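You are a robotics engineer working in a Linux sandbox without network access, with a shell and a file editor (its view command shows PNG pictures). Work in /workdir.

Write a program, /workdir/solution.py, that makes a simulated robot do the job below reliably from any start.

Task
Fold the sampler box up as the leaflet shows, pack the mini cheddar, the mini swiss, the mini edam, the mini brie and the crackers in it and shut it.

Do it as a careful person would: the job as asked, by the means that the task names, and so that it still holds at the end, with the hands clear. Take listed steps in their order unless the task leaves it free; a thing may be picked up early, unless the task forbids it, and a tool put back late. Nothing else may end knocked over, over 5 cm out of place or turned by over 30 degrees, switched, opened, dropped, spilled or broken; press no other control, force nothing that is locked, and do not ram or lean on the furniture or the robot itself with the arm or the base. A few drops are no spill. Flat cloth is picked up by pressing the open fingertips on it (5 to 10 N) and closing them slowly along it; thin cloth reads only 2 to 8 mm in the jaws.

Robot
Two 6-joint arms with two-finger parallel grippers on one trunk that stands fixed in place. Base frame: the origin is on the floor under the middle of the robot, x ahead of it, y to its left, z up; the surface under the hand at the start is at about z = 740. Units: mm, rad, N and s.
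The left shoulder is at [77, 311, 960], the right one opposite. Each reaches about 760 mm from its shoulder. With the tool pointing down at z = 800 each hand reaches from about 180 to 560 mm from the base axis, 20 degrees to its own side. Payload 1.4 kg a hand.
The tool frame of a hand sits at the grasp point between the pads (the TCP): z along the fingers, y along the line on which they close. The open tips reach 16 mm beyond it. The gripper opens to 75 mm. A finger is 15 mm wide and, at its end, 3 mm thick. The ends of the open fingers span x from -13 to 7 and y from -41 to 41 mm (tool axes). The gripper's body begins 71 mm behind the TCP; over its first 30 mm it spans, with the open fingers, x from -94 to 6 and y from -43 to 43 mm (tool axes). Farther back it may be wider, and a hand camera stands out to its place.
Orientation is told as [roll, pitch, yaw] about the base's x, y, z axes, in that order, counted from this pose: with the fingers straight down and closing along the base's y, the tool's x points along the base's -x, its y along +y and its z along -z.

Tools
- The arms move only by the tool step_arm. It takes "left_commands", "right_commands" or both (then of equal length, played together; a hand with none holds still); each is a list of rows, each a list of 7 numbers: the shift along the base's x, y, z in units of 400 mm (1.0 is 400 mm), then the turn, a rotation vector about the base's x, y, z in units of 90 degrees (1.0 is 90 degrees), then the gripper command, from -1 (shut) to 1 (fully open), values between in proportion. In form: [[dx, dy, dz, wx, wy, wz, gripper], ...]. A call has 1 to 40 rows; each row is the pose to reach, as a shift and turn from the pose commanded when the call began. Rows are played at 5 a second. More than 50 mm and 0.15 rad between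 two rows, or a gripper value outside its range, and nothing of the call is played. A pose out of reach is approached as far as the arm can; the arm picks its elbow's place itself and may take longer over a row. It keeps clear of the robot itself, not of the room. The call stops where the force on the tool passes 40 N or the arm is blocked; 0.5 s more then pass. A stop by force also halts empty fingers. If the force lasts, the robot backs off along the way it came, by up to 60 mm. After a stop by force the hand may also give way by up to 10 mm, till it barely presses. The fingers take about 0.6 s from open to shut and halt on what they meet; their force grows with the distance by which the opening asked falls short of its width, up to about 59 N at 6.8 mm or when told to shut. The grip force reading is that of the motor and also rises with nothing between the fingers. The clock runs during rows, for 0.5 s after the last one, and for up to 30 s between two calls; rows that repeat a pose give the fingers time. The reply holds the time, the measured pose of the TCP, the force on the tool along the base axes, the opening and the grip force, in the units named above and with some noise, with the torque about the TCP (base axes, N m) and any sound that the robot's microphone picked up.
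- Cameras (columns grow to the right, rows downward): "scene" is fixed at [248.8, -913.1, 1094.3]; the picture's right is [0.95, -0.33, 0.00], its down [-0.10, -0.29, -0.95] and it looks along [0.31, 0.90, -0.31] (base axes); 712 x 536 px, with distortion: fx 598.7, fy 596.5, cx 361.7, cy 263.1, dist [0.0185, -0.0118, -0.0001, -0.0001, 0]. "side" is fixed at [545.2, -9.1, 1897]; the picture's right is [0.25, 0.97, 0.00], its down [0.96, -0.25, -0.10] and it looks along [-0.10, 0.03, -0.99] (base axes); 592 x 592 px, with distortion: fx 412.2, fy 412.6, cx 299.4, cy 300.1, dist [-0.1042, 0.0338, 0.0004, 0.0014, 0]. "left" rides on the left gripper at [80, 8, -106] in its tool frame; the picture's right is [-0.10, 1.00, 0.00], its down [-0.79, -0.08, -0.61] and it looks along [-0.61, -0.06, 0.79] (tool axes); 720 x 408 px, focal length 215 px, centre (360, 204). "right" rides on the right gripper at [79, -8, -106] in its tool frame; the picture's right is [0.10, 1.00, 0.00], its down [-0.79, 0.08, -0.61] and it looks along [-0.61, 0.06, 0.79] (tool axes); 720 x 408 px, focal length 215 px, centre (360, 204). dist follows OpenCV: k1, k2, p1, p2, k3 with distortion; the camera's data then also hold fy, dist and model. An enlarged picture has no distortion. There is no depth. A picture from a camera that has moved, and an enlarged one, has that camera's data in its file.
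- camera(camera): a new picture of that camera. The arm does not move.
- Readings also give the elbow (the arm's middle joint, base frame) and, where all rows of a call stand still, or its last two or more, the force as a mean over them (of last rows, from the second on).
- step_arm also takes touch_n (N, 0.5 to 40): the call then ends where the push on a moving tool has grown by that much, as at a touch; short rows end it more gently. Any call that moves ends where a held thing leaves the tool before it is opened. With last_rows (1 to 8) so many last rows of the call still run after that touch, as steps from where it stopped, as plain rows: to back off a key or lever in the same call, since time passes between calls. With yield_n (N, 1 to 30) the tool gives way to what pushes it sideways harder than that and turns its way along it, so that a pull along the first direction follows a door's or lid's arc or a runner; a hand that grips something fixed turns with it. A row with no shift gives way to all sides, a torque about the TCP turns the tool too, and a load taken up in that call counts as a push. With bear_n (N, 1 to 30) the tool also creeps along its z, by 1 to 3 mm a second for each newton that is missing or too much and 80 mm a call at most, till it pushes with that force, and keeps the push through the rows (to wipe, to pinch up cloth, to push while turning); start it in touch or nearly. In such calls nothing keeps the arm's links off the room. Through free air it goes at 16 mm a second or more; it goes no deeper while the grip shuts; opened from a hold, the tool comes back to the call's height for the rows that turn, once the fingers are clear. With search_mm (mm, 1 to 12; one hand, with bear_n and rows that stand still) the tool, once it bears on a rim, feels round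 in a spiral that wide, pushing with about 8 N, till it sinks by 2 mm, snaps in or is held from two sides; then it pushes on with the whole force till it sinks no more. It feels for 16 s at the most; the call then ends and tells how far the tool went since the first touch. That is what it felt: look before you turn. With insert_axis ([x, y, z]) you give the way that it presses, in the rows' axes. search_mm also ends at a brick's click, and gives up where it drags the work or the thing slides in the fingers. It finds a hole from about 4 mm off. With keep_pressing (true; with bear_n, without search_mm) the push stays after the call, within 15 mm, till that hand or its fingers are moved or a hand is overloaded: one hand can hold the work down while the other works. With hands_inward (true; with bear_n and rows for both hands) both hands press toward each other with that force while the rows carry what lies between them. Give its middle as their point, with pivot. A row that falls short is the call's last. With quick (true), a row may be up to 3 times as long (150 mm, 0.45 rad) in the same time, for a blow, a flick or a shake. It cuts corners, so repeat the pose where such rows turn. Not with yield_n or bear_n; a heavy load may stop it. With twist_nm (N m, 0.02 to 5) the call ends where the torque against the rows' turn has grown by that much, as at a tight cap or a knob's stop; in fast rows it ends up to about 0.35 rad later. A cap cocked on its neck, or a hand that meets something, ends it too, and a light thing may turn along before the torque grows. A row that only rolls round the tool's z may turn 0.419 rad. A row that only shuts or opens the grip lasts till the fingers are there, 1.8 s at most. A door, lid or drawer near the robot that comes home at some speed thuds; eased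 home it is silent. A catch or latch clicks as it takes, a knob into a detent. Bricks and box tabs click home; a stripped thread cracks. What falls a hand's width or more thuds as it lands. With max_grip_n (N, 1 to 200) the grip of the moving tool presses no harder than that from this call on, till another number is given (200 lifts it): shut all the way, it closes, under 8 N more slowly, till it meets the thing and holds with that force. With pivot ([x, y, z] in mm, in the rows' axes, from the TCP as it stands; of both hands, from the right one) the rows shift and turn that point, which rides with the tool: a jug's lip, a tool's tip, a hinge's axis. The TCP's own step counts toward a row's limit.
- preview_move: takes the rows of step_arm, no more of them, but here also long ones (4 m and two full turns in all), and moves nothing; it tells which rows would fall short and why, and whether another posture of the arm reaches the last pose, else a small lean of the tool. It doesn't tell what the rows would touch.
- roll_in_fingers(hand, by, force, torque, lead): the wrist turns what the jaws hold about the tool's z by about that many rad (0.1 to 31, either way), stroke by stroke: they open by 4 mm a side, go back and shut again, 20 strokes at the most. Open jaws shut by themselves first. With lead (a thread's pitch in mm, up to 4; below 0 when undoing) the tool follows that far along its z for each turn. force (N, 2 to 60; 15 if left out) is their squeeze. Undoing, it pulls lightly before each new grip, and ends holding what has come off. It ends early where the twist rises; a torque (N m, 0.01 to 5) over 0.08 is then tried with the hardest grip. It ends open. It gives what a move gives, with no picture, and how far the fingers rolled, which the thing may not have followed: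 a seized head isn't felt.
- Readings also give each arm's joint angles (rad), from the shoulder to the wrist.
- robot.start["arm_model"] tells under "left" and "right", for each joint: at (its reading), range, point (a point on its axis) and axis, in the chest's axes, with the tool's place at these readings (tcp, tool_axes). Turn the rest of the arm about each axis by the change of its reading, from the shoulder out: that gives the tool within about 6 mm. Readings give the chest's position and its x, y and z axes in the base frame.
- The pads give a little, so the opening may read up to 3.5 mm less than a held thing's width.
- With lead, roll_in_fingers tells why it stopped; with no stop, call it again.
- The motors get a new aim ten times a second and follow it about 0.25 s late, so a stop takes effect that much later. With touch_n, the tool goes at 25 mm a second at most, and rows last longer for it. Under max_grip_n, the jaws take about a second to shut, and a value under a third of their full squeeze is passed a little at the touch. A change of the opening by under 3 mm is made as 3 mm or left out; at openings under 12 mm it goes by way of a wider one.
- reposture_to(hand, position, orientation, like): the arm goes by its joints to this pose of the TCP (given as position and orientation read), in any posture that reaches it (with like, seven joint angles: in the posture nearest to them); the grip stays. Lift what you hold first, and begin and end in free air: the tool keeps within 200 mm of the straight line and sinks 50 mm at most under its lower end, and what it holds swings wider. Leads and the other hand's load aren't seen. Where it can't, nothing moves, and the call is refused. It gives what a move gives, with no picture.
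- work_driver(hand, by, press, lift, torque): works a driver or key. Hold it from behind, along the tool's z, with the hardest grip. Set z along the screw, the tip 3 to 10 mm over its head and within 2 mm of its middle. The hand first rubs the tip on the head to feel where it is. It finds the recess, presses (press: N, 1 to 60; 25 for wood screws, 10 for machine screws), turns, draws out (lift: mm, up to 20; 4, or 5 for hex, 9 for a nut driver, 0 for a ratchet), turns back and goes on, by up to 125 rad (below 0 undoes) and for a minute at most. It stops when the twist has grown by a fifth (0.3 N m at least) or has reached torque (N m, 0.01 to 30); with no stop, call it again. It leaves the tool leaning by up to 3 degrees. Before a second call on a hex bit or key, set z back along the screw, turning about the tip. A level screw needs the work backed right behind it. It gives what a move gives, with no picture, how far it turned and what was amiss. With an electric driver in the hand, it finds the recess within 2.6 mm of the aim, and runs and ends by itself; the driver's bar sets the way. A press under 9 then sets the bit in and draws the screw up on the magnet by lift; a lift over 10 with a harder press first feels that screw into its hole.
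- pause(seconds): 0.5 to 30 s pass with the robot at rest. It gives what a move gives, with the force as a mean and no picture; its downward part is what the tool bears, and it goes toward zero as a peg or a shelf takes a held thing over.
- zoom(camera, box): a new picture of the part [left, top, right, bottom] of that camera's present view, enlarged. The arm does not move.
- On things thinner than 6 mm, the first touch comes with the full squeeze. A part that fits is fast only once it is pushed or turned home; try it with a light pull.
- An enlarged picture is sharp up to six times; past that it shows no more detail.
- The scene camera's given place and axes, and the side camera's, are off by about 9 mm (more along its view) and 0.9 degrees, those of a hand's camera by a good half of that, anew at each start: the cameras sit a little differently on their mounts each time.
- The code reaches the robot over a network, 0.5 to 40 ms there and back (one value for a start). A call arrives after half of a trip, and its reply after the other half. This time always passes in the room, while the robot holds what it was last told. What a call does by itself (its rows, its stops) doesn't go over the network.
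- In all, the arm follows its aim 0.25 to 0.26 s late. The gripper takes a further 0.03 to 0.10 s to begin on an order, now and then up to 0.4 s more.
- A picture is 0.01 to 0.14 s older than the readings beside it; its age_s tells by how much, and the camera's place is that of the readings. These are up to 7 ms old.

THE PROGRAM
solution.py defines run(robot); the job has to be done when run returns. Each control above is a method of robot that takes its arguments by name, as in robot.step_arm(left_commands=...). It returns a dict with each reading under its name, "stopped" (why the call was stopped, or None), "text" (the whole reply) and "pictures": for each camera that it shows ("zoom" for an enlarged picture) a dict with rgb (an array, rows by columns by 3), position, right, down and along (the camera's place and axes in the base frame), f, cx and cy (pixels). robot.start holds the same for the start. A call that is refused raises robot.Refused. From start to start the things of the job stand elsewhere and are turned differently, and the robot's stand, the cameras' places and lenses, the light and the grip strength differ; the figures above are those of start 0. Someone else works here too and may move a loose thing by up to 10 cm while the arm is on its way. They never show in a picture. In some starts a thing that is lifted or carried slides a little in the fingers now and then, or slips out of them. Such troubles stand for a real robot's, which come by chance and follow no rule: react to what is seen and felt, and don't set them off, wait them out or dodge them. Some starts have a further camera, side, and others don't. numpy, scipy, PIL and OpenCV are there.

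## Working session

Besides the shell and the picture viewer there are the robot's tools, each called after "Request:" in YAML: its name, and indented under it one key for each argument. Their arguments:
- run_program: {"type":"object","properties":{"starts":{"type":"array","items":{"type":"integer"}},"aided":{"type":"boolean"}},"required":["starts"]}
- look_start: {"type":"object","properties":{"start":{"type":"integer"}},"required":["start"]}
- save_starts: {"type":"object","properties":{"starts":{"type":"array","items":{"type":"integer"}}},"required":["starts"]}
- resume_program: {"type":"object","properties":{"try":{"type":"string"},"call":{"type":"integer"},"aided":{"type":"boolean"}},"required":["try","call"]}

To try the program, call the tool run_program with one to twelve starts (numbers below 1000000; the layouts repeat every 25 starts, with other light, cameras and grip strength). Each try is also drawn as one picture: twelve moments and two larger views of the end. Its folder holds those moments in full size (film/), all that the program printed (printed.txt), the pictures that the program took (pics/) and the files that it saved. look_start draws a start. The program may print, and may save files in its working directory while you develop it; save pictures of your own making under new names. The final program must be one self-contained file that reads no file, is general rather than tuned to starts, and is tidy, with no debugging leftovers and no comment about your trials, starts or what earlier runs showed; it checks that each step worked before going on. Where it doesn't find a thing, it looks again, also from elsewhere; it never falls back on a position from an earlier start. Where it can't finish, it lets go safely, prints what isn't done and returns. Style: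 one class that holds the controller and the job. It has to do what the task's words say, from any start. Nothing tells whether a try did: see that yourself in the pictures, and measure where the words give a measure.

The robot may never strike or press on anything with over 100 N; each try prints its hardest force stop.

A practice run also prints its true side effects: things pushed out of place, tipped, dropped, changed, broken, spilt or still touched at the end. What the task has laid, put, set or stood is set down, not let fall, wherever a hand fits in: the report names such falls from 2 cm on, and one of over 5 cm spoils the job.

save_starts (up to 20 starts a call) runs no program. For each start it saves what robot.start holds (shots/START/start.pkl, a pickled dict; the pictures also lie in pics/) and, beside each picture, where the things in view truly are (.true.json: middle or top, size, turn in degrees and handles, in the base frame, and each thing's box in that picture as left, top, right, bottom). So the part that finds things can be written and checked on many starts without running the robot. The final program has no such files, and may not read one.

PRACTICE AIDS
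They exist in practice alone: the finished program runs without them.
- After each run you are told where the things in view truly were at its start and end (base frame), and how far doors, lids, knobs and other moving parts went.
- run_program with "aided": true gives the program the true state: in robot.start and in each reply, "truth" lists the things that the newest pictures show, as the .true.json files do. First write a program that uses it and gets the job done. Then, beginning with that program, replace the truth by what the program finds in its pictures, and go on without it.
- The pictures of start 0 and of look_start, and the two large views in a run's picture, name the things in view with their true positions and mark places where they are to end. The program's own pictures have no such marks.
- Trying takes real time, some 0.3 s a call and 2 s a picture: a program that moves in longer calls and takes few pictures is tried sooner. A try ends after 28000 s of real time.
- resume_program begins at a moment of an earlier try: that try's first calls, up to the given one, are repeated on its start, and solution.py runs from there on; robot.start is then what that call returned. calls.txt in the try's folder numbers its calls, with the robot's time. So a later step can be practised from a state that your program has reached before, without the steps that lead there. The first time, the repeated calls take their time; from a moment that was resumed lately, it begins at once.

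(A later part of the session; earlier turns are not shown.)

```bash
cd /workdir; cat src/strokes.py
```

```text
from planner import *

# Panels that begin flat on the table: their length, and the stretch of their crease where the fingers fit.
FLAT_FOLDS = {"side": (53.3, (-80, 80)), "wing": (45.0, (220, 312)), "flap": (44.5, (-65, 65)), "inner": (51.3, (-22, 22))}
CREASE_MOMENT = 265.0
LIFT_TOP = 48.0
CREASED = 105.0
# Rolling the front wall: its angle, the inner wall's angle to it, the finger's reach along that, the push inward and down.
# At the end the tabs scrape along the floor, so the fingers go down to them.
ROLLING = [(0, 0, 30, 0, 0), (48, 76, 30, 3, 2), (60, 82, 30, 3, 2), (72, 80, 30, 4, 1), (82, 75, 31, 5, 1), (90, 72, 33, 6, 1),
           (90, 85, 35, 4, 3), (90, 100, 37, 2, 5), (90, 112, 38, 2, 5), (90, 125, 40, 2, 6), (90, 137, 44, 3, 7), (90, 147, 49, 3, 7),
           (90, 155, 53, 3, 5), (90, 164, 51, 3, 0), (90, 172, 49, 3, -2)]
FLIPS, PITCHES = spread((1, -1)), (-15, 0, 15, 30)


class Strokes(Planner):
    # ---- strokes on the box

    def crease(self, name, along=0.0):
        """A point on a crease, the way out along the unfolded panel and the way that the panel folds."""
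        panel = PANELS[name]
        R, t = self.frames()[panel.parent]
        return t + apply(R, panel.point + np.abs(panel.axis) * along), R @ panel.out, R[:, 2]

    def edge_key(self, name, edge, angles, R, gap, touch, force, depth, clear=0.0, step=6.0, slope=0.0):
        """The finger, reaching depth past a point on a panel's edge, pushes on its outer face."""
        axes, origin = self.frames(**angles)[name]
        normal, radial = axes[..., 2], axes @ PANELS[name].out
        across, corner = np.cross(radial, normal), origin + apply(axes, edge - UP * CARD / 2)
        down = apply(turn(across * rad(-slope)), unit(R[..., 2] - across * dot(R[..., 2], across)))
        by_tip = dot(down, normal) > 0
        down, facing = np.where(by_tip, -radial, down), np.where(by_tip, normal, np.cross(down, across))
        slant = np.maximum(np.arccos(np.clip(dot(facing, normal), -1, 1)) - rad(25), 0)
        return key(corner + depth * down - clear * facing, R, gap, force * (normal - np.tan(slant) * radial), step, touch, angles)

    def pin_options(self, h, panel, spots, blocks, force=24.0):
        """The open fingers hold a panel down on the table."""
        def family(spot, heading, pitch):
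            R, point = hand_axes(AHEAD, pitch=pitch, skew=heading), self.spot(panel, spot[:, :1], spot[:, 1:], 2.5)
            on = key(point, R, 65, touch=(low_corner(pitch), 0))
            return [raised(on, 65), raised(on, 6), raised(on, -1, step=4), key(point, R, 65, -force * UP, touch=(low_corner(pitch), 0))]

        spots = {spot: cost for spot, cost in spots.items() if self.spot(panel, *spot)[0] > self.table[0][0] + 40}
        choices = {"spot": spots, "heading": spread(range(0, 360, 24)), "pitch": spread(PITCHES, 0.008)}
        flat = [name for name, (axes, _) in self.frames().items() if name in ("base", "lid", "back", "front", "top") and axes[2, 2] > 0.99]
        return self.options(h, family, choices, flat, blocks=self.obstacles() + blocks, keep=200, need=7)

    def pinned(self, strokes, panel, spots, cost=None):
        """The best stroke of either hand, with the other hand holding a panel down."""
        plans = []
        for h in HANDS:
            options = strokes(h)
            plans.append(self.best_pair(options, options and self.pin_options(OTHER[h], panel, spots, self.swept(options[0].keys)), cost))
        return best_plan(plans)

    def lift_options(self, h, name):
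        """One fingertip holds the card down by a crease, the other nips the panel's edge and lifts it, twice."""
        length, stretch = FLAT_FOLDS[name.strip("+-")]
        (_, out, up), inside, wide = self.crease(name), 12.0, length + 22

        def reach(angle):
            outward, upward = inside + length * cos(angle) + 0.5 * sin(angle), length * sin(angle) - 0.5 * cos(angle) - 2.5
            return outward * out + upward * up, np.degrees(np.arctan2(upward, outward))

        def family(along, flip, pitch):
            inner = self.crease(name, along)[0] - inside * out + 2.5 * up

            def pose(angle, lift, force, outer_force, gap=None, since=0, **more):
                span, slope = reach(angle)
                R = hand_axes(out, reach(since)[1] - reach(0)[1] - slope + 2 * (outer_force > 0), pitch, flip)
                return key(inner + lift * up, R, gap or norm(span), -(force + outer_force) * up, touch=(low_corner(pitch), -flip),
                           angles={name: angle}, couple=np.cross(span, -outer_force * up), **more)

            def nip(since, angles):
                return ([pose(0, 0, 22, 5, wide), pose(0, 0, 22, 5, opening=0)]
                        + [pose(a, 0, 28, -ramp(a, since, since + 15) * CREASE_MOMENT / length, since=since, opening=0) for a in angles]
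                        + [pose(angles[-1] / 2, 0, 15, 0, since=since, opening=0), pose(angles[-1] / 2, 0, 4, 0, wide, since)])

            return ([pose(0, 65, 0, 0, wide), pose(0, 6, 0, 0, wide, step=10), pose(0, -2, 0, 0, wide, step=3)]
                    + nip(0, (1.5, 3, 5, 7, 9, 12, 15, 18, 22)) + nip(6, np.r_[8, 10, 13, 17, np.linspace(22, LIFT_TOP, 5)])
                    + [pose(LIFT_TOP / 2, 65, 0, 0, wide, 6, step=18)])

        def cost(along):
            """The inner finger needs the table under it, and the outer one must not catch on the table's edge."""
            hinge, edge = self.crease(name, along)[0][0], self.table[0][0]
            caught = hinge + (length + 18) * out[0] < edge < hinge + length * out[0] + 6
            return 0.001 * abs(along) + 2.5 * caught + 5 * (hinge - inside * out[0] < edge + 8)

        choices = {"along": {along: cost(along) for along in np.linspace(*stretch, 5)}, "flip": FLIPS, "pitch": spread(PITCHES, 0.03)}
        return self.options(h, family, choices, (name, PANELS[name].parent, "front"))

    def plan_lift(self, name):
        return self.plan_alone(lambda h: self.lift_options(h, name))

    def fold_options(self, h, name, top):
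        """A pad under a lifted edge pushes the panel over to top degrees and eases it back."""
        length, stretch = FLAT_FOLDS[name.strip("+-")]
        panel, start, out = PANELS[name], self.angles[name], self.outward(name)

        def need(angle):
            """The force that the crease takes, and more where a side's ears meet the floor."""
            return 5.2 * ramp(angle, start, max(start + 12, 2.2 * start - 25)) + (name in SIDES) * (0.8 * (angle > 60) + 0.45 * max(angle - 131, 0))

        def family(along, flip, skew, lean, pitch):
            edge = panel.point + np.abs(panel.axis) * along + length * panel.out
            depth = np.clip((length * sin(start) - 2) / cos(lean), 4, 10)

            def pose(angle, force, **more):
                R = hand_axes(out, lean + (np.clip(lean, 0, 12) - lean) * ramp(angle, 60, 130), pitch, flip, skew)
                return self.edge_key(name, edge, {name: angle}, R, 75 - 33 * ramp(angle, 45, 90), (low_corner(pitch), flip), force,
                                     depth + (10 - depth) * ramp(angle + lean, 75, 100), **more)

            near = raised(pose(start, 0, clear=9), 9 * sin(lean), out * (2 + depth * sin(np.maximum(lean, 0))), 10)
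            away = raised(pose(rest_angle(top) + 4, 0, clear=3), 12, step=8)
            angles = np.maximum.accumulate([start + 6, start + 14, 40, 55, 70, *np.linspace(90, top, 6)])
            return ([raised(near, 65), near, pose(start, 0, step=4)] + [pose(angle, need(angle)) for angle in angles]
                    + [pose(0.85 * top, 2, step=10), pose(0.7 * top, 0.5, step=10), away, raised(away, 40)])

        choices = {"along": spread(np.linspace(*stretch, 5), 0.001), "flip": FLIPS, "skew": spread((-15, 0, 15), 0.06),
                   "lean": spread((-5, 5, 15, 28), 0.03, 28), "pitch": spread(PITCHES, 0.012)}
        return self.options(h, family, choices, (name,))

    def plan_fold(self, name, top):
        panel = PANELS[name]
        middle, along = ACROSS * 251 * (panel.parent == "lid"), np.abs(panel.axis)
        spots = {tuple((middle + a * panel.out + b * along)[:2]): 0.002 * (10 - a) for a in (-55, -20, 10) for b in (-70, -35, 0, 35, 70)}
        return self.pinned(lambda h: self.fold_options(h, name, top), panel.parent, spots,
                           lambda stroke, pin: ((stroke.pick["along"] - along[:2] @ pin.pick["spot"]) / 90) ** 2)

    def ear_options(self, h, name, top):
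        """One finger sweeps an ear inward; the other, outside the wall, pinches it on to top degrees."""
        side = PANELS[name].parent
        sx, sy, out = PANELS[side].out[0], PANELS[name].out[1], self.outward(side)
        rest, first = self.angles[side], self.angles[name]

        def family(lean, pitch, flip, skew):
            R = hand_axes(out, lean, pitch, flip, skew)
            corner = np.where(dot(R[..., 0], self.outward(name)) < 0, 5, np.minimum(0.4 * pitch - 18, -5))

            def pose(angle, wall, clear, force=0.0, step=6.0):
                angles = {name: angle, side: wall}
                point = self.spot(name, sx * (120 + 9 * ramp(angle, 10, 80)), sy * (148 - 16 * ramp(angle, 25, 95)), -CARD / 2 - clear, **angles)
                return key(point, R, 20 + 38 * ramp(angle, 0, 90), force * self.frames(**angles)[name][0][:, 2], step, (corner, -flip), angles)

            def pinch(angle, gap, **more):
                angles = {name: angle, side: 90 - lean}
                point = self.spot(side, sx * 129, sy * (98.2 - 34 * abs(cos(angle))), -CARD / 2, **angles)
                return key(point, R, gap, touch=(corner, flip), angles=angles, **more)

            near, away = pose(first, rest, 24, step=9), raised(pinch(120, 75), 0, 20 * out)
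            sweep = np.maximum((first / 2 + 5, 15, 30, 45, 60, 80, 100, 120), first)
            return ([raised(near, 50), near, pose(first, rest, 9)]
                    + [pose(angle, min(rest + 3, 88), np.interp(angle, [0, 90, 120], [9, 4, 0]), 1.2, 7) for angle in sweep]
                    + [pinch(125, 36), pinch(top, 2 * CARD + 34 * sin(top), opening=0), pinch(120, 40), away, raised(away, 50)])

        choices = {"lean": spread((-10, 0, 10, 20), 0.02, 15), "pitch": spread(PITCHES, 0.015), "flip": FLIPS, "skew": spread((-15, 0, 15), 0.04)}
        return self.options(h, family, choices, (name, side), leeway=9)

    def plan_ear(self, name, top):
        spots = {(x, PANELS[name].out[1] * y): 0.4 * ((y - 120) / 90) ** 2 for x in (-50, 0, 50) for y in (-20, 20, 60, 115)}
        return self.pinned(lambda h: self.ear_options(h, name, top), "base", spots)

    def raise_options(self, h):
        """The back of the shut fingers, under the inner wall's lifted edge, pushes the front wall up."""
        out, start = self.outward("front"), self.angles
        depth = np.clip(self.spot("inner", 0, -212.6, -CARD / 2)[2] - TABLE - 5, 3, 10)

        def family(along, flip, lean, pitch):
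            def pose(front, bend, force, clear=0, step=10):
                angles = {"front": max(front, start["front"]), "top": start["top"] + bend, "inner": start["inner"] + bend}
                return self.edge_key("inner", vec(along, -214, 0), angles, hand_axes(out, lean, pitch, flip), 0, (low_corner(pitch), -flip),
                                     force, depth + (21 - depth) * ramp(front, 5, 40), clear + 3, step, slope=-17)

            near, away = pose(0, 0, 0, clear=9), pose(32, 5, 0, clear=14)
            return ([raised(near, 65), near, pose(0, 0, 0, step=4)]
                    + [pose(front, min(front / 2, 7), 3 * ramp(front, 0, 10), step=8) for front in (5, 12, 25, 40, 60, 82)]
                    + [pose(55, 7, 0), away, raised(away, 45, 30 * out)])

        choices = {"along": spread((-50, -15, 15, 50), 0.004), "flip": FLIPS, "lean": spread((28, 35), 0.03, 35), "pitch": spread(PITCHES, 0.02)}
        return self.options(h, family, choices, pressed=ROLLED)

    def crease_options(self, h):
        """The pads clamp the inner wall together with the narrow top, so that the top's own crease has to give."""
        out, start = self.outward("front"), self.angles
        first = 90 - sum(start[name] for name in ROLLED)

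        def family(along, flip, pitch):
            def pose(front, lean, gap, back=0.0, force=0.0, **more):
                R, angles = hand_axes(out, lean, pitch, flip), {"front": front, "top": 90 - lean - front, "inner": 0}
                axes, origin = self.frames(front=front)["front"]
                return key(origin + apply(axes, vec(along, -154.7, 0)) + back * (cos(lean) * UP + sin(lean) * out), R, gap, -force * axes[:, 2],
                           touch=(low_corner(pitch) / 2, 0), angles=angles, couple=force * 50 * np.cross(out, UP), **more)

            front, rest = start["front"], 90 - 28 - rest_angle(CREASED)
            bends = [pose(front + u * (20 - front), first + u * (70 - CREASED - first), CARD, force=6 * (u > 0), opening=0) for u in np.linspace(0, 1, 6)]
            return ([pose(front, first, 44, 90), pose(front, first, 44, 25, step=12), pose(front, first, 24), *bends, pose(28, rest, CARD, opening=0),
                     pose(28, rest, 40, 6), pose(28, rest, 40, 85, step=15)])

        choices = {"along": spread((-40, -15, 15, 40), 0.002), "flip": FLIPS, "pitch": spread((-15, 0, 15), 0.04)}
        return self.options(h, family, choices, pressed=ROLLED)

    def astride_key(self, along, flip, pitch, height, gap=3 * CARD, force=0.0, **more):
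        return key(self.spot("base", along, -98.3, height), hand_axes(self.outward("front"), 0, pitch, flip), gap, -force * UP,
                   touch=(low_corner(pitch), 0), angles=dict.fromkeys(ROLLED, 90), **more)

    def roll_options(self, h):
        """One fingertip leads the inner wall, and rolls it over the ears once the other has stood the front wall up; both pinch it home."""
        out, start = self.outward("front"), self.angles

        def family(along, flip, lean, pitch):
            def pose(front, over, reach, inward=0.0, down=0.0, clear=0.0, **more):
                front, over = max(front, start["front"]), max(over, start["top"] + start["inner"])
                angles = {"front": front, "top": min(0.7 * over, 80), "inner": over - min(0.7 * over, 80)}
                point = self.spot("inner", along, -161.3 - reach, -CARD / 2 - clear - 3 * max(cos(front + over - 60), 0), **angles)
                span = self.spot("front", along, -143, -CARD / 2 - clear, **angles) - point
                tilt = np.clip(np.degrees(np.arctan2(-span[..., 2:], dot(span, out))), 0, lean)
                gap = np.maximum(dot(span, out) / cos(tilt), -span[..., 2:] / np.maximum(sin(tilt), 0.01))
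                return key(point, hand_axes(out, tilt, pitch, flip), np.minimum(gap, 72), -inward * out - down * UP,
                           touch=(low_corner(pitch), -flip), angles=angles, **more)

            near, astride = pose(0, 0, 30, clear=12, step=10), partial(self.astride_key, along, flip, pitch)
            return ([raised(near, 50, 30 * out), near] + [pose(*row) for row in ROLLING]
                    + [astride(height, force=force, opening=0) for height, force in ((8, 0), (5, 12), (8, 0))]
                    + [astride(10, 36), astride(80, 36, step=15)])

        choices = {"along": spread((-50, -25, 0, 25, 50), 0.002), "flip": FLIPS, "lean": spread((35, 40, 45), 0.05, 45), "pitch": spread(PITCHES, 0.02)}
        return self.options(h, family, choices, ("base",), (*ROLLED, *EARS[:2]))

    def seat_options(self, h):
        """The pads, shut lightly on the rolled wall, slide down it and drag its tabs into their slots."""
        def family(along, flip, pitch):
            astride = partial(self.astride_key, along, flip, pitch)
            return ([astride(110, 36), astride(65, 36, step=15), astride(22, 36, step=10)]
                    + [astride(height, force=force, opening=0) for height, force in ((22, 0), (6, 27), (8, 0))]
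                    + [astride(10, 36), astride(80, 36, step=15)])

        choices = {"along": spread((-45, 0, 45), 0.003), "flip": FLIPS, "pitch": spread(PITCHES, 0.02)}
        return self.options(h, family, choices, ("base",), (*ROLLED, *EARS[:2]))

    def press_options(self, h):
        """The fingertips, set across the rolled wall's top, press its tabs home."""
        def family(along, flip, skew):
            point, R = self.spot("base", along, -95.0, 56), hand_axes(self.outward("side+"), flip=flip, skew=skew)
            on = key(point, R, 20, step=4)
            return [raised(on, 55), raised(on, 8), *(key(point, R, 20, -force * UP) for force in (4, 11, 18, 25, 31)), on, raised(on, 55)]

        choices = {"along": spread((-40, 0, 40), 0.003), "flip": FLIPS, "skew": spread((-12, 0, 12), 0.03)}
        return self.options(h, family, choices, pressed=(*ROLLED, *EARS[:2]))

    def plan_alone(self, strokes):
        return best_alone(stroke for h in HANDS for stroke in strokes(h))

    def plan_front(self, strokes):
        spots = {(x, y): 0.004 * y for x in (-55, -25, 0, 25, 55) for y in (20, 40, 60)}
        return self.pinned(strokes, "base", spots, lambda stroke, pin: 0.5 * ((stroke.pick["along"] - pin.pick["spot"][0]) / 60) ** 2)

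    def prop_options(self, h, wing):
        """A light grip on a wing bends the back wall up, with the lid; the wing turns between the pads."""
        out, hinge = self.outward(wing), frame_at(self.place)[0][:, 0]

        def family(flip, pitch, along):
            def pose(back, gap=3, **more):
                angles = {"back": back, "lid": min(back / 2, 8)}
                R = turn(hinge * rad(pitch * back / 60)) @ hand_axes(out, 90 - self.angles[wing], 0, flip)
                return key(self.spot(wing, PANELS[wing].out[0] * 117, along, **angles) + R[..., 2] * 4, R, gap, angles=angles, step=14, **more)

            first = max(self.angles["back"], 0)
            near, rest = pose(first, 36), pose(12, 36)
            return ([raised(near, 80), raised(near, 35), near] + [pose(max(back, first), opening=0) for back in (0, 10, 25, 42, 60, 35, 12)]
                    + [rest, raised(rest, 50)])

        return self.options(h, family, {"flip": FLIPS, "pitch": spread((0, 15, 30), 0.005), "along": spread((240, 270, 300), 0.002, 300)}, pressed=WINGS)

    def plan_prop(self):
        spots = {(x, y): -0.002 * y for x in (-50, 0, 50) for y in (-55, -30, 0)}
        return self.pinned(lambda h: [stroke for wing in WINGS for stroke in self.prop_options(h, wing)], "base", spots)

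    def swing_options(self, h, top, release):
        """A pad under the lid's end swings the back wall upright and the lid on to top degrees."""
        out, back, lid = self.outward("back"), self.angles["back"], self.angles["lid"]
        upright, top = min(lid + 12, max(top, lid)), max(top, lid)

        def family(along, flip, skew, lean, pitch):
            R = hand_axes(out, lean, pitch, flip, skew)

            def pose(back, lid, clear=0.0):
                return self.edge_key("lid", vec(along, 349, 0), {"back": back, "lid": lid}, R, 75, (low_corner(pitch), flip), 0,
                                     15 + 10 * ramp(back, 15, 40), clear, 14)

            near, away = pose(back, lid, 15), pose(34, rest_angle(top) - 3, 25)
            return ([raised(near, 50, 40 * out), near] + [pose(back + u * (91 - back), lid + u * (upright - lid)) for u in np.linspace(0, 1, 6)]
                    + [pose(91, angle) for angle in np.linspace(upright, top, 7)[1:]]
                    + release * [pose(70, (top + rest_angle(top)) / 2), away, raised(away, 30, 20 * out)])

        choices = {"along": spread((-62, -30, 0, 30, 62), 0.002), "flip": FLIPS, "skew": spread((-20, 0, 20), 0.02),
                   "lean": spread((35, 45, 55), 0.01, 45), "pitch": spread((-20, 0, 20, 40), 0.01)}
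        return self.options(h, family, choices, ("lid", "flap"))

    def plan_swing(self):
        spots = {(x, y): -0.002 * y for x in (-50, 0, 50) for y in (-70, -50)}
        return self.pinned(lambda h: self.swing_options(h, 13, True), "base", spots)

    def tuck_options(self, h, start):
        """One fingertip takes over the half-shut lid; the other folds the flap in and holds it till the front wall does."""
        out, rest = self.outward("front"), self.angles["flap"]

        def family(along, flip, pitch, slant):
            def on_lid(lid, flap, behind, slant, gap=75, clear=0.0, push=0.0, step=6.0):
                angles = {"back": 90, "lid": lid, "flap": flap}
                return key(self.spot("lid", along, 347.5 - behind, -CARD / 2 - clear, **angles), hand_axes(out, slant + lid - 90, pitch, flip),
                           gap, push, step, (low_corner(pitch), -flip), angles)

            def on_flap(lid, flap, reach, force, clear):
                angles = {"back": 90, "lid": lid, "flap": flap}
                gap = np.minimum((reach * sin(flap) + CARD / 2 + clear) / sin(slant), 75)
                return key(self.spot("flap", along, 347.5 + reach, -CARD / 2, **angles), hand_axes(out, slant + lid - 90, pitch, flip), gap,
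                           force * self.frames(**angles)["flap"][0][:, 2], 5, (low_corner(pitch), flip), angles)

            near, home = on_lid(start, rest, 20, 60, clear=12), on_lid(91, 90, 40, 2)
            return [raised(near, 45, 15 * out), near, on_lid(62, rest, 20, 56, step=4),
                    on_lid(63, rest, 20, 22), on_flap(63, rest, 31, 0, 0), on_flap(64, (rest + 106) / 2, 30, 2, 2), on_flap(66, 106, 30, 3, 3),
                    on_flap(73, 106, 30, 3, 2), on_lid(81, 101, 54, 22, 55, push=-2 * (out + UP)), on_lid(86, 95, 54, 6, 59, push=-3 * UP),
                    on_lid(87, 93, 44, 3, push=-3 * UP), on_lid(91, 90, 40, 2, push=-7 * UP), home, raised(home, 55)]

        choices = {"along": spread((-50, -25, 0, 25, 50), 0.003), "flip": FLIPS, "slant": spread((36, 45), 0.02, 36),
                   "pitch": spread((-30, *PITCHES), 0.01)}
        return self.options(h, family, choices, ("lid", "flap"), ROLLED)

    def brace_options(self, h, wall, along, start=90, lid=60):
        """The shut fingers stand against the front or back wall, once they have pushed it upright."""
        out = self.outward(wall)

        def family(tilt, spin, skew):
            def pose(angle, clear=0.0, push=0.0, step=4):
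                angles = {"back": angle, "lid": lid}
                point = self.spot(wall, along, PANELS[wall].out[1] * 143, -CARD / 2 - 3, **angles) + clear * out
                return key(point, hand_axes(out, tilt, skew=skew) @ turn(UP * rad(spin)), 0, push, step, angles=angles)

            near, away = pose(start, 22 - start / 11, step=12), pose(90, 14, step=12)
            rise = [pose(start + u * (90 - start), push=-u * (start < 90) * (5 * out + 3 * UP)) for u in np.linspace(0, 1, 4)]
            return [raised(near, 55, 35 * out), near, *rise, away, raised(away, 55, 35 * out)]

        choices = {"tilt": spread((28, 38, 48, 58), 0.01, 38), "spin": spread(range(0, 360, 45)), "skew": spread((-25, 0, 25), 0.01)}
        return self.options(h, family, choices, (wall, "lid"), (*SIDES, *EARS, "top", "inner"))

    def plan_shut(self):
        """A lid that has been bent before would come down on the back ears; then the back wall is pushed upright, not the lid."""
        rear, back, lid = "right" if self.outward("back")[1] < 0 else "left", self.angles["back"], self.angles["lid"]
        closers = self.swing_options(rear, 58, False) if lid < 20 else self.brace_options(rear, "back", 0, back, lid)
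        takeover = self.best_pair(self.tuck_options(OTHER[rear], 58 if lid < 20 else lid), closers, during=slice(3), held=-1 if lid < 20 else -3)
        if not takeover.strokes:
            return takeover
        tuck, closer = takeover.strokes
        pairs = [self.best_pair([stroke], self.brace_options(OTHER[stroke.hand], wall, stroke.pick.get("along", 0)), held=-3)
                 for stroke, wall in ((closer, "front"), (tuck, "back"))]
        return changed(min(takeover, *pairs, key=lambda pair: pair.score), strokes=[*pairs[0].strokes, *pairs[1].strokes])

    def shift_options(self, h, wall, places):
        """The fingers take an upright wall and slide the box through places."""
        panel, thickness = PANELS[wall], 9 if wall == "front" else CARD

        def family(along, flip, pitch):
            def astride(place, gap, **more):
                there = self.supposing(place=place)
                R, t = there.frames()[wall]
                point = t + apply(R, panel.point + np.abs(panel.axis) * along + 33 * panel.out + UP * (thickness - CARD) / 2)
                return key(point, hand_axes(there.outward(wall), 90 - self.angles[wall], pitch, flip), gap, **more)

            first, last = astride(places[0], 40, step=12), astride(places[-1], 40)
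            return ([raised(first, 60), raised(first, 30), first] + [astride(place, thickness, opening=0, step=10) for place in places]
                    + [last, raised(last, 60)])

        choices = {"along": spread((-40, 0, 40), 0.005, 0 if wall == "front" else 40), "flip": FLIPS, "pitch": spread(PITCHES, 0.01)}
        return self.options(h, family, choices, pressed=PANELS)

    def standing_walls(self):
        return ["front"] if self.latched else [side for side in SIDES if self.angles[side] > 65]

    def plan_shift(self, places):
        return best_alone(stroke for h in HANDS for wall in self.standing_walls() for stroke in self.shift_options(h, wall, places))

    def supposing(self, **fields):
        """A copy of the present knowledge with something changed, to plan with."""
        other = copy(self)
        vars(other).update(fields)
        return other

    # ---- strokes on the goods

    def grasp_options(self, h, name, places, grips=None, keep=40):
        """The open hand comes down on an item at one of the places; in the box it has less room to spare."""
        item, inside = self.items[name], any(map(self.is_inside, places))
        floor, height, spare, margin = (CARD, 75, 8, -3) if inside else (0, 60, 24, 1)
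        if grips is None:
            grips = {(flip, pitch, skew): 0.015 * abs(pitch) for flip in FLIPS for pitch in (-30, -15, 0, 15, 28, 38, 47) for skew in item.skews}

        def family(place, grip):
            (axes, origin), (flip, pitch, skew) = frame_at(place), grip.T[..., None]
            R, corner = hand_axes(axes[..., 1], 0, pitch, flip, skew), low_corner(pitch)
            point = origin + apply(axes, vec(item.grip, -0.1 * skew, floor + 5)) + R[..., 0] * (corner + 2) + R[..., 2] * LEVEL * 7 / cos(pitch)
            down = key(point, R, item.width + spare, step=10, touch=(corner, 0))
            return [raised(down, height), raised(down, item.height + 6, step=14), down]

        return self.options(h, family, {"place": places, "grip": grips}, ("base",), blocks=self.obstacles(name, margin), keep=keep)

    def graspable(self, h, name, places, grips=None):
        return {tuple(o.pick["place"]) for o in self.grasp_options(h, name, places, grips, keep=1000) if o.margin > 1}

    def plan_move(self, name, places):
        """The best grasp and set-down, by either hand, that bring an item to one of the places ({place: cost})."""
        plans = []
        for h in HANDS:
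            picks = {tuple(o.pick["grip"]): o for o in self.grasp_options(h, name, {tuple(self.items[name].place): 0})}
            for put in self.grasp_options(h, name, places, {grip: o.cost - merit(min(o.margin, 1)) for grip, o in picks.items()}):
                pick = picks[tuple(put.pick["grip"])]
                plans.append(plan_of([pick, put], min(pick.margin, put.margin), pick.cost + places[tuple(put.pick["place"])]))
        return best_plan(plans)

    def fetch_options(self, h, name, goals):
        """The fingertips on an item's top slide it to one of the goals ({place: cost}); the hand leans only the way that they close."""
        item = self.items[name]
        axes, origin = frame_at(item.place)
        top = origin + axes[:, 0] * item.grip / 3 + UP * item.height
        inward = unit((self.arms[h].points[0] - top) * LEVEL)

        def family(goal, hand):
            R, way = hand_axes(inward, hand[:, :1]) @ turn(UP * rad(hand[:, 1:])), frame_at(goal)[1] - origin
            near, last = key(top + 10 * UP, R, 0, step=12), key(top + way, R, 0)
            slide = [key(top + way * u, R, 0, 2 * (u > 0) * unit(way) - 5 * UP, 9) for u in np.linspace(0, 1, 4)]
            return [raised(near, 45, 15 * inward), near, key(top, R, 0, step=4), *slide, last, raised(last, 50)]

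        hands = {(tilt, spin): 0.02 * abs(tilt - 12) for tilt in (0, 12, 25, 35, 45, 55, 62, 69) for spin in range(0, 360, 45)
                 if tilt * abs(sin(spin)) < 19}
        return self.options(h, family, {"goal": goals, "hand": hands}, blocks=self.obstacles(name))
```

```bash
cd /workdir; cat src/geometry.py
```

```text
import re
from contextlib import suppress
from copy import copy
from functools import partial
from itertools import combinations, islice, product
from types import SimpleNamespace

import cv2
import numpy as np
from scipy.optimize import least_squares
from scipy.spatial import ConvexHull
from scipy.spatial.transform import Rotation

HANDS = ("left", "right")
OTHER = {"left": "right", "right": "left"}
TABLE = 740.0
AHEAD, ACROSS, UP = np.eye(3)
LEVEL = np.array([1.0, 1.0, 0.0])
rad = np.radians


class Setback(Exception):
    """A step did not go as planned."""


class Moved(Setback):
    """The work is not where it was last seen."""


class Stuck(Exception):
    """The job cannot be finished."""


# ------------------------------------------------------------------ vectors
# Where a batch is worked on at once, a number becomes a column (n, 1) and a vector an array (n, 3).


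def vec(*parts):
    return np.concatenate(np.broadcast_arrays(*map(np.atleast_1d, parts)), -1).astype(float)


def dot(a, b):
    return np.sum(a * b, -1, keepdims=True)


def norm(v):
    return np.linalg.norm(v, axis=-1)


def unit(v):
    return v / np.maximum(norm(v), 1e-12)[..., None]


def sin(degrees):
    return np.sin(rad(degrees))


def cos(degrees):
    return np.cos(rad(degrees))


def wrapped(angle):
    return (angle + np.pi) % (2 * np.pi) - np.pi


def ramp(value, low, high):
    return np.clip((value - low) / (high - low), 0, 1)


def turn(v):
    return Rotation.from_rotvec(np.reshape(v, (-1, 3))).as_matrix().reshape(*np.shape(v), 3)


def turn_of(R):
    return Rotation.from_matrix(R).as_rotvec()


def running_turns(R):
    """Rotation vectors of a smooth sequence of rotations, without a jump at half a turn."""
    turns = turn_of(R)
    for i in range(1, len(turns)):
        if norm(turns[i] - turns[i - 1]) > np.pi:
            turns[i] -= 2 * np.pi * unit(turns[i])
    return turns


def apply(R, v):
    return (R @ np.asarray(v, float)[..., None])[..., 0]


def nearest_rotation(M):
    u, _, vt = np.linalg.svd(M)
    return u @ vt


def angle_about(axis, a, b):
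    return np.arctan2(dot(axis, np.cross(a, b)), dot(a, b) - dot(a, axis) * dot(b, axis))


def changed(thing, **fields):
    return SimpleNamespace(**{**vars(thing), **fields})


# ------------------------------------------------------------------ the box and the goods
# A place is (x, y, yaw) on the table. In the box's own frame, x runs across it and y toward the lid.

CARD = 3.0
ITEM_HEIGHT = 22.0
LEAFLET = SimpleNamespace(width=427.0, length=275.0, slope=53.0)


def mirrored(outline, sx, sy=1):
    points = [(sx * x, sy * y) for x, y in outline]
    return points if sx * sy > 0 else points[::-1]


def symmetric(half):
    return half + mirrored(half, -1)


def blank_panels():
    """The panels of the flat blank, each with its parent, a point and the axis of its crease, and its outline."""
    side = [(96.5, -98.2), (149.8, -98.2), (149.8, 98.2), (96.5, 98.2)]
    ear = [(99.7, 98.2), (147.7, 98.2), (147.7, 138.6), (137.5, 158.2), (99.7, 158.2)]
    wing = [(91.8, 161.2), (100.5, 162.8), (109.5, 168.3), (118.8, 178.5), (127.5, 191.5),
            (136.8, 210), (136.8, 322.5), (91.8, 341.2)]
    inner = [(35.3, -212.6), (39, -215.7), (68, -215.7), (71.7, -212.6), (90.5, -212.6), (93.7, -161.3)]
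    panels = {
        "base": (None, (0, 0), (0, 0), symmetric([(96.5, -101.6), (96.5, 101.5)])),
        "front": ("base", (0, -101.6), (-1, 0), symmetric([(98, -154.7), (98, -101.6)])),
        "top": ("front", (0, -154.7), (-1, 0), symmetric([(93.7, -161.3), (94, -154.7)])),
        "inner": ("top", (0, -161.3), (-1, 0), symmetric(inner)),
        "back": ("base", (0, 101.5), (1, 0), symmetric([(96.5, 101.5), (96.5, 154.4)])),
        "lid": ("back", (0, 154.4), (1, 0), symmetric([(92.5, 154.4), (92.5, 347.5)])),
        "flap": ("lid", (0, 347.5), (1, 0), symmetric([(87.3, 347.5), (75.2, 392)])),
    }
    for s, tag in ((1, "+"), (-1, "-")):
        panels["side" + tag] = ("base", (96.5 * s, 0), (0, -s), mirrored(side, s))
        panels["front ear" + tag] = ("side" + tag, (0, -98.2), (-1, 0), mirrored(ear, s, -1))
        panels["back ear" + tag] = ("side" + tag, (0, 98.2), (1, 0), mirrored(ear, s))
        panels["wing" + tag] = ("lid", (91.8 * s, 0), (0, -s), mirrored(wing, s))
    return {name: SimpleNamespace(parent=parent, point=vec(*point, 0), axis=vec(*axis, 0), out=np.cross(UP, vec(*axis, 0)),
                                  outline=np.array(outline, np.float32))
            for name, (parent, point, axis, outline) in panels.items()}


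def prism(outline, grip, skews, turns):
    """The shape of an item that lies flat. The jaws close across it at x = grip, turned by one of the skews."""
    corners = np.array([(x, y, z) for x, y in outline for z in (0, ITEM_HEIGHT)])
    return SimpleNamespace(outline=np.array(outline), corners=corners, height=ITEM_HEIGHT, grip=grip, skews=skews, turns=turns,
                           width=np.ptp(corners[:, 1]))


def cuboid(length, width):
    return prism(symmetric([(length / 2, -width / 2), (length / 2, width / 2)]), 0.0, (0,), (0, 180))


def wedge(width):
    """A wedge is held between one flank and the opposite corner; by both flanks it would squeeze out."""
    half = [(-37, -6.5), (29, -width / 2), (37, -13.5)]
    return prism(half + mirrored(half, 1, -1), 23.0, (14, -14), (0,))


def on_edge(flat):
    """The shape of an item that has tumbled onto a flank."""
    corners = flat.corners @ (turn(AHEAD * np.pi / 2) @ turn(UP * rad(flat.skews[0]))).T
    low, size = corners.min(0), np.ptp(corners, axis=0)
    return changed(cuboid(*size[:2]), corners=corners - low - size * LEVEL / 2, height=size[2], grip=flat.grip / 3, turns=flat.turns)


PANELS = blank_panels()
CREASES = list(PANELS)[1:]
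SIDES, WINGS = ("side+", "side-"), ("wing+", "wing-")
EARS = ("front ear+", "front ear-", "back ear+", "back ear-")
ROLLED = ("front", "top", "inner")
ITEMS = {"crackers": cuboid(75, 42), "edam": wedge(46), "swiss": wedge(46), "brie": wedge(48), "cheddar": cuboid(66, 40)}


def frame_at(place):
    place = np.asarray(place, float)
    return turn(UP * place[..., 2:3]), place * LEVEL + TABLE * UP


def seen_from(frame, place):
    return (place - frame) @ turn(UP * frame[2])


def placed_on(frame, spot):
    return frame + turn(UP * frame[2]) @ spot


def panel_frames(place, angles):
    """Axes and origin of each panel's mid-plane for crease angles in degrees."""
    axes, origin = frame_at(place)
    frames = {"base": (axes, origin + UP * CARD / 2)}
    for name in CREASES:
        panel = PANELS[name]
        R, t = frames[panel.parent]
        axes = R @ turn(panel.axis * rad(angles[name]))
        frames[name] = (axes, t + (R - axes) @ panel.point)
    return frames


def subtree(name):
    return [name] + [n for child in CREASES if PANELS[child].parent == name for n in subtree(child)]


def rest_angle(folded):
    """The angle to which a crease springs back."""
    return max(0.0, 0.59 * (folded - 10))


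# A block is a cuboid: (axes, middle, half sizes).


def panel_block(name, frame):
    low, high = PANELS[name].outline.min(0), PANELS[name].outline.max(0)
    return frame[0], frame[1] + frame[0] @ np.r_[(low + high) / 2, 0], np.r_[(high - low) / 2, CARD / 2]


def item_corners(item, place):
    axes, origin = frame_at(place)
    return origin + item.corners @ axes.T


def item_blocks(item, margin=1.0):
    (axes, origin), outline = frame_at(item.place), item.outline
    cuts = np.linspace(outline[:, 0].min(), outline[:, 0].max(), 2 if len(outline) == 4 else 6)
    edge = np.array(sorted(map(tuple, outline[outline[:, 1] > 0])))
    return [(axes, origin + axes[:, 0] * (a + b) / 2 + UP * item.height / 2,
             np.r_[(b - a) / 2, np.interp([a, (a + b) / 2, b], *edge.T).max(), item.height / 2] + margin)
            for a, b in zip(cuts, cuts[1:])]


def leaflet_block(place):
    axes, foot = frame_at(place)
    axes = axes @ turn(-ACROSS * rad(LEAFLET.slope))
    return axes, foot + axes @ [LEAFLET.length / 2, 0, -28], vec(LEAFLET.length / 2, LEAFLET.width / 2, 28) + 4


def block_room(block, centres, radii=0.0):
    """Free room between each ball and a block."""
    axes, middle, half = block
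    x, y, z = np.moveaxis(np.abs((centres - middle[..., None, :]) @ axes) - half, -1, 0)
    outside = np.sqrt(np.maximum(x, 0) ** 2 + np.maximum(y, 0) ** 2 + np.maximum(z, 0) ** 2)
    return outside + np.minimum(np.maximum(np.maximum(x, y), z), 0) - radii


# ------------------------------------------------------------------ the arms

DOWN = np.diag([-1.0, 1.0, -1.0])
JOINTS = [0, 1, 3, 4, 5, 6]
TIP = 15.0

# The joints' servos: gain (N m / rad), dead band of friction and its growth with load, flex and play.
GAIN = np.array([80.0, 80.0, 80.0, 10.0, 10.0, 10.0])
BAND = rad([0.38, 0.52, 0.95, 0.78, 0.72, 0.80])
BAND_PER_NM = rad([0.0, 0.10, 0.0, 0.4, 0.6, 0.0])
FLEX_PER_NM = rad([0.06, 0.05, 0.07, 0.6, 0.5, 0.5])
PLAY = rad([0.18, 0.07, 0.03, 0.08, 0.12, 0.11])
HURRY = np.array([0, 0, 0, 0.6, 0.6, 0.6])
STAND_LEAN = rad(-0.8)


def arm_from(model, chest):
    points, axes = np.array(model["point"])[JOINTS] + chest, unit(np.array(model["axis"])[JOINTS])
    return SimpleNamespace(at=np.array(model["at"])[JOINTS], range=np.array(model["range"])[JOINTS], points=points, axes=axes,
                           tcp=np.array(model["tcp"]) + chest, tool=nearest_rotation(np.array(model["tool_axes"]).T),
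                           wrist=points[4] + axes[4] * ((points[5] - points[4]) @ axes[4]),
                           offset=np.zeros(6), stand=(np.eye(3), np.zeros(3)))


def forward(arm, q):
    """Tool place and axes, joint points and joint axes for joint angles of shape (..., 6)."""
    steps = turn((q - arm.at)[..., None] * arm.axes)
    R, t = np.broadcast_to(arm.stand[0], q.shape[:-1] + (3, 3)), arm.stand[1]
    points, axes = [], []
    for i in range(6):
        points.append(R @ arm.points[i] + t)
        axes.append(R @ arm.axes[i])
        R = R @ steps[..., i, :, :]
        t = points[-1] - R @ arm.points[i]
    return R @ arm.tcp + t, R @ arm.tool, np.stack(points, -2), np.stack(axes, -2)


def inverse(arm, p, R):
    """Elbow-up joint angles for poses of the tool, and how far (rad) each stays inside the arm's limits."""
    p, R = (p - arm.stand[1]) @ arm.stand[0], arm.stand[0].T @ R
    normal, foot = arm.axes[1], arm.points[0]
    radial = np.cross(normal, UP)
    wrist = p + R @ (arm.tool.T @ (arm.wrist - arm.tcp))
    swing = angle_about(UP, radial, wrist - foot)
    back = turn(-swing * UP)
    wrist, rest = apply(back, wrist - foot) + foot, back @ R @ arm.tool.T
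    tilt_axis = unit(np.cross(normal, rest @ arm.axes[5])) * np.sign(np.cross(normal, arm.axes[5]) @ arm.axes[4])
    pitch = angle_about(normal, arm.axes[4], tilt_axis)
    rest = turn(-pitch * normal) @ rest
    tilt = angle_about(arm.axes[4], arm.axes[5], rest @ arm.axes[5])
    rest = turn(-tilt * arm.axes[4]) @ rest
    roll = angle_about(arm.axes[5], arm.tool[:, 0], rest @ arm.tool[:, 0])

    def flat(v):
        return dot(v, radial) - 1j * dot(v, UP)

    upper, fore = flat(arm.points[2] - arm.points[1]), flat(arm.points[3] - arm.points[2])
    goal = flat(wrist - arm.points[1]) - flat(arm.wrist - arm.points[3]) * np.exp(1j * pitch)
    cosine = (abs(goal) ** 2 - abs(upper) ** 2 - abs(fore) ** 2) / (2 * abs(upper) * abs(fore))
    bend = np.arccos(np.clip(cosine, -1, 1))
    # The readings can't be trusted with the elbow nearly straight, least of all where the wrist reads too far in.
    least = 0.24 + 1.5 * max(-arm.offset[3], 0)
    elbow = np.maximum(bend, least) - np.angle(fore / upper)
    shoulder = np.angle(goal / (upper + fore * np.exp(1j * elbow)))
    middle = arm.range.mean(1)
    q = middle + wrapped(arm.at + vec(swing * arm.axes[0][2], shoulder, elbow, pitch - shoulder - elbow, tilt, roll) - middle)
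    return q, np.minimum(joint_room(arm, q), np.where(cosine < 1, bend - least, 1 - least - cosine)[..., 0])


def joint_room(arm, q):
    return np.minimum(q - arm.range[:, 0], arm.range[:, 1] - q).min(-1)


def gravity_torque(arm, q):
    p, R, points, axes = forward(arm, q)
    masses = ((1, (points[..., 1, :] + points[..., 2, :]) / 2, 1.47), (2, (points[..., 2, :] + points[..., 3, :]) / 2, 0.98),
              (3, (points[..., 3, :] + points[..., 4, :]) / 2, 0.47), (4, points[..., 5, :], 0.40),
              (5, p + R @ vec(-35, 0, -90), 0.70))
    lever = np.cross(UP, axes)
    return sum(-9.81e-3 * kg * np.sum(lever * (centre[..., None, :] - points), -1) * (np.arange(6) <= link)
               for link, centre, kg in masses)


def push_offsets(arm, q, pushes):
    """How far the joint commands must lead for the tool to give a force (N) and a torque about the TCP (N mm)."""
    p, _, points, axes = forward(arm, q)
    torques = np.cross(p[..., None, :] - points, pushes[..., None, :3]) + pushes[..., None, 3:]
    return np.sum(axes * torques, -1) / 1000 * (1 / GAIN + FLEX_PER_NM)


def finger_balls(side):
    """Balls (x, y, z, radius, side) in the tool's frame that fill a shut finger."""
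    balls = []
    for z in (14, 8, 1, -8, -19, -32, -52):
        r, heel = 1.5 + 0.15 * (15 - z), np.interp(z, [-44, -35, -20, 0, 16], [-95, -62, -40, -20, -7])
        balls += [(x, side * r, z, r, side) for x in np.linspace(heel + r, 7 - r, int((7 - heel) / max(2 * r, 8)) + 1)]
    return balls


HAND_BALLS = np.array(finger_balls(1) + finger_balls(-1) + [(x, y, -78, 22, 0) for x in (-75, -45, -15) for y in (-22, 22)]
                      + [(-45, 0, z, 32, 0) for z in (-110, -145, -180)]
                      + [(15, 0, -122, 12, 0), (45, 0, -122, 12, 0), (87, 0, -117, 22, 0)])
IS_TIP = HAND_BALLS[:, 2] > 0
GUARD_BALLS = np.array([(-45, 0, -166, 35), (-45, 0, -125, 35), (80, 0, -110, 18)]
                       + [(x, y, -80, 30) for x in (-70, -18) for y in (-20, 20)]
                       + [(-5, y, z, 22) for y in (-20, 20) for z in (0, -40)], float)
CHEST = (np.eye(3), vec(-13, 0, 847.5), vec(197, 430, 57.5))


def hand_balls(p, R, gap):
    """Centres (..., n, 3) and radii of balls that fill the hand."""
    local = HAND_BALLS[:, :3] + (gap * HAND_BALLS[:, 4] / 2)[..., None] * ACROSS
    return p[..., None, :] + local @ np.swapaxes(R, -1, -2), HAND_BALLS[:, 3]


def arm_balls(arm, q):
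    """Balls that cover the arm and half the room that it keeps from the other one."""
    p, R, points, axes = forward(arm, q)
    normal, wrist = axes[..., 1, :], points[..., 4, :]
    shoulder, elbow, fore = (points[..., i, :] - normal * dot(points[..., i, :] - wrist, normal) for i in (1, 2, 3))
    crook = elbow + 30 * np.cross(unit(fore - elbow), normal)
    links = ([(shoulder + u * (elbow - shoulder), 56) for u in (0.5, 0.7, 0.85)] + [(elbow, 68), (fore, 54), (wrist, 48)]
             + [(crook + u * (fore - crook), 45) for u in np.arange(0.15, 0.95, 0.15)] + [((fore + wrist) / 2, 48)])
    hand = p[..., None, :] + GUARD_BALLS[:, :3] @ np.swapaxes(R, -1, -2)
    return np.concatenate([np.stack([c for c, _ in links], -2), hand], -2), np.r_[[r for _, r in links], GUARD_BALLS[:, 3]]


def apart(first, second):
    """Free room between two sets of balls."""
    (a, a_radii), (b, b_radii) = first, second
    squares = dot(a, a) + np.swapaxes(dot(b, b), -1, -2) - 2 * a @ np.swapaxes(b, -1, -2)
    return (np.sqrt(np.maximum(squares, 0)) - (a_radii[:, None] + b_radii)).min((-1, -2))


def chest_room(balls):
    return block_room(CHEST, *balls)[..., 3:].min(-1)


# ------------------------------------------------------------------ strokes
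# A stroke is a list of keys. A key's angles are those that the box's creases have when the hand is there.


def key(tip, R, gap, push=0.0, step=6.0, touch=(0, 0), angles=None, couple=0.0, opening=None):
    """A pose on a stroke: the spot touch (tool x, finger -1, 0 or 1) of the fingertips is at tip and pushes."""
    offset, push = vec(touch[0], touch[1] * gap / 2, TIP), push * np.ones(3)
    wrench = np.concatenate(np.broadcast_arrays(push, np.cross(apply(R, offset), push) + couple), -1)
    return SimpleNamespace(tip=tip, R=R, offset=offset, push=wrench, gap=gap, opening=gap if opening is None else opening,
                           step=step, angles=angles or {})


def key_row(k, i):
    """One key, or several, out of a batch."""
    def row(value):
        return value if np.ndim(value) < 2 else value[i, 0] if np.ndim(i) == 0 and value.shape[1] == 1 else value[i]

    fields = {name: row(value) for name, value in vars(k).items() if name not in ("R", "angles")}
    return SimpleNamespace(**fields, R=k.R[i] if k.R.ndim > 2 else k.R, angles={name: row(a) for name, a in k.angles.items()})


def raised(k, height, shift=0.0, step=18.0):
    return changed(k, tip=k.tip + height * UP + shift, step=step)


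def pushing(k, share):
    return changed(k, push=share * k.push)


def hand_axes(closing, lean=0.0, pitch=0.0, flip=1, skew=0.0):
    """Tool axes with the finger flip on the side closing, the hand leaning to that side and pitched to its camera."""
    closing = apply(turn(UP * rad(skew)), unit(closing * LEVEL))
    along = np.cross(UP, closing)
    upright = np.stack(np.broadcast_arrays(flip * along, flip * closing, -UP), -1)
    return turn(along * rad(lean)) @ upright @ turn(-ACROSS * rad(pitch))


def low_corner(pitch):
    """The tool x of the fingertips' lowest spot."""
    return np.interp(pitch, [-4, 4], [-5, 5.5])


def spread(values, weight=0.0, best=0.0):
    """Choices with their costs."""
    return {v: weight * abs(v - best) for v in values}


def merit(margin):
    return 4 * np.minimum(margin, 1) + 0.5 * np.clip(margin - 1, 0, 1.5)


def plan_of(strokes=(), margin=-np.inf, cost=0.0):
    """Strokes that go together; a margin of 1 is enough."""
    return SimpleNamespace(strokes=strokes, margin=margin, score=merit(margin) - cost)


def best_plan(plans):
    return max(plans, key=lambda plan: plan.score, default=plan_of())


def best_alone(strokes):
    return best_plan(plan_of([s], s.margin, s.cost) for s in strokes)


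def step(label, home, plan, action):
    """A step of the job: home is where the box best lies for it, and plan gives the strokes for action."""
    return SimpleNamespace(label=label, home=home, plan=plan, action=action)
```

```bash
cd /workdir/dev; cat t_h.py; cat ../solution.py; grep -n "settle" ../runs/100_start*/log.txt | cut -c1-220 | head -30; cat mv.py
```

```text
from lab import *
def show(run,h,a,b):
    M=[m for m in records(f'/workdir/runs/{run}/moves.pkl') if a<=m['n']<=b]; print(run)
    for m in M:
        x=m[h]; print('  ',m['n'],(x['pose'][0]+15*x['pose'][1][:,2]-TABLE*UP).round(1),'q',np.degrees(x['q']).round(1),'trim',np.degrees(x['trim']).round(1),'F',x['F'])
show('100_start9','right',369,388); show('099_start4','right',305,328);show('099_start4','left',350,374)
import sys; sys.path.insert(0,'/workdir/dev')
from lab import *
class Carry(Lab):
    k=0; fresh=False
    def work(s):
        s.mark=s.calls
        if not s.fresh: s.observe()
        s.k+=1; s.fresh=False; s.tried={}
        if s.k>18: return False
        name=['crackers','edam','crackers','brie','crackers','cheddar'][s.k%6]
        if name not in s.items: return True
        here=s.items[name].place
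        s.relocate(name,{p:c+.006*abs(norm(p[:2]-here[:2])-100)+s.chance.uniform(0,.5) for p,c in s.spare_places(name).items()})
        s.log('   ',*s.notes); s.notes=[]; s.fresh=True
        return True
    def finish(s,stroke,*a,**k): s.stand_by(stroke.hand) if s.k%6==0 else None
def run(robot):
    Carry(robot).go()
../runs/100_start4/log.txt:32:    [settle 4] 46.0/46.5/4.0 45.3/46.5/7.2
../runs/100_start8/log.txt:4:    [settle 3] 46.0/46.4/2.2 45.3/46.4/6.9
../runs/100_start9/log.txt:6:   SETBACK 144 crackers was missed relocate/carry/grasp [settle 8] 42.0/42.0/0.1 [124 STOP row 7 (right): held thing left tool] 41.3/41.6/2.2 40.6/41.2/3.9 [130 heard: crack] [130 STOP row 7 
../runs/100_start9/log.txt:10:   SETBACK 183 held off its way relocate/fetch/approach/approach [settle 16]
../runs/100_start9/log.txt:20:   SETBACK 320 crackers was missed relocate/carry/grasp [settle 8] 42.0/41.6/0.1 41.3/41.6/0.0 40.6/40.6/0.4 39.9/39.6/0.0 39.2/39.6/0.1 38.5/38.6/0.0 37.8/37.6/0.0 37.1/37.6/0.1 36.4/36.6/0
../runs/100_start9/log.txt:25:   SETBACK 404 crackers was missed relocate/carry/grasp [fix r [-3  3  0]] [settle 13] 42.0/41.6/0.0 41.3/41.6/0.0 40.6/40.6/0.1 39.9/39.6/0.0 39.2/39.6/0.1 38.5/38.6/0.0 37.8/37.6/0.1 37.1/
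../runs/100_start9/log.txt:28:    [settle 5]
../runs/100_start9/log.txt:52:   SETBACK 838 crackers was missed relocate/carry/grasp [settle 7] 42.0/41.8/0.1 41.3/41.8/0.0 40.6/40.8/0.0 39.9/39.6/0.0 39.2/39.6/0.1 38.5/38.6/0.0 37.8/37.4/0.1 37.1/37.2/0.1 36.4/36.2/0
import sys; sys.path.insert(0,'/workdir/dev')
from lab import *
run,h,a,b=sys.argv[1],sys.argv[2],int(sys.argv[3]),int(sys.argv[4])
d=sorted(glob.glob(f'/workdir/runs/{run}*'),key=len)[0]
c=offline(sorted(glob.glob(d+'/state*.pkl'),key=os.path.getmtime)[-1])
for m in records(d+'/moves.pkl'):
    if a<=m['n']<=b:
        A,o=frame_at(m['place']); x=m[h]; arm=c.arms[h]; q=x['q']+arm.offset+FLEX_PER_NM*gravity_torque(arm,x['q'])
        p,R=x['pose'] if 'pose' in x else forward(arm,q)[:2]; tips=[(p+R@[0,s*x['gap']/2,15]-o)@A for s in (1,-1)]
        i=lambda v:','.join('%.0f'%u for u in v); print(m['n'],*map(i,tips),'z',i(100*R[:,2]@A),'F',i(x['F']@A),'push',i(x['push'][:3]@A),'trim',i(10*np.degrees(x['trim'])),'gap %.0f'%x['gap'])
```

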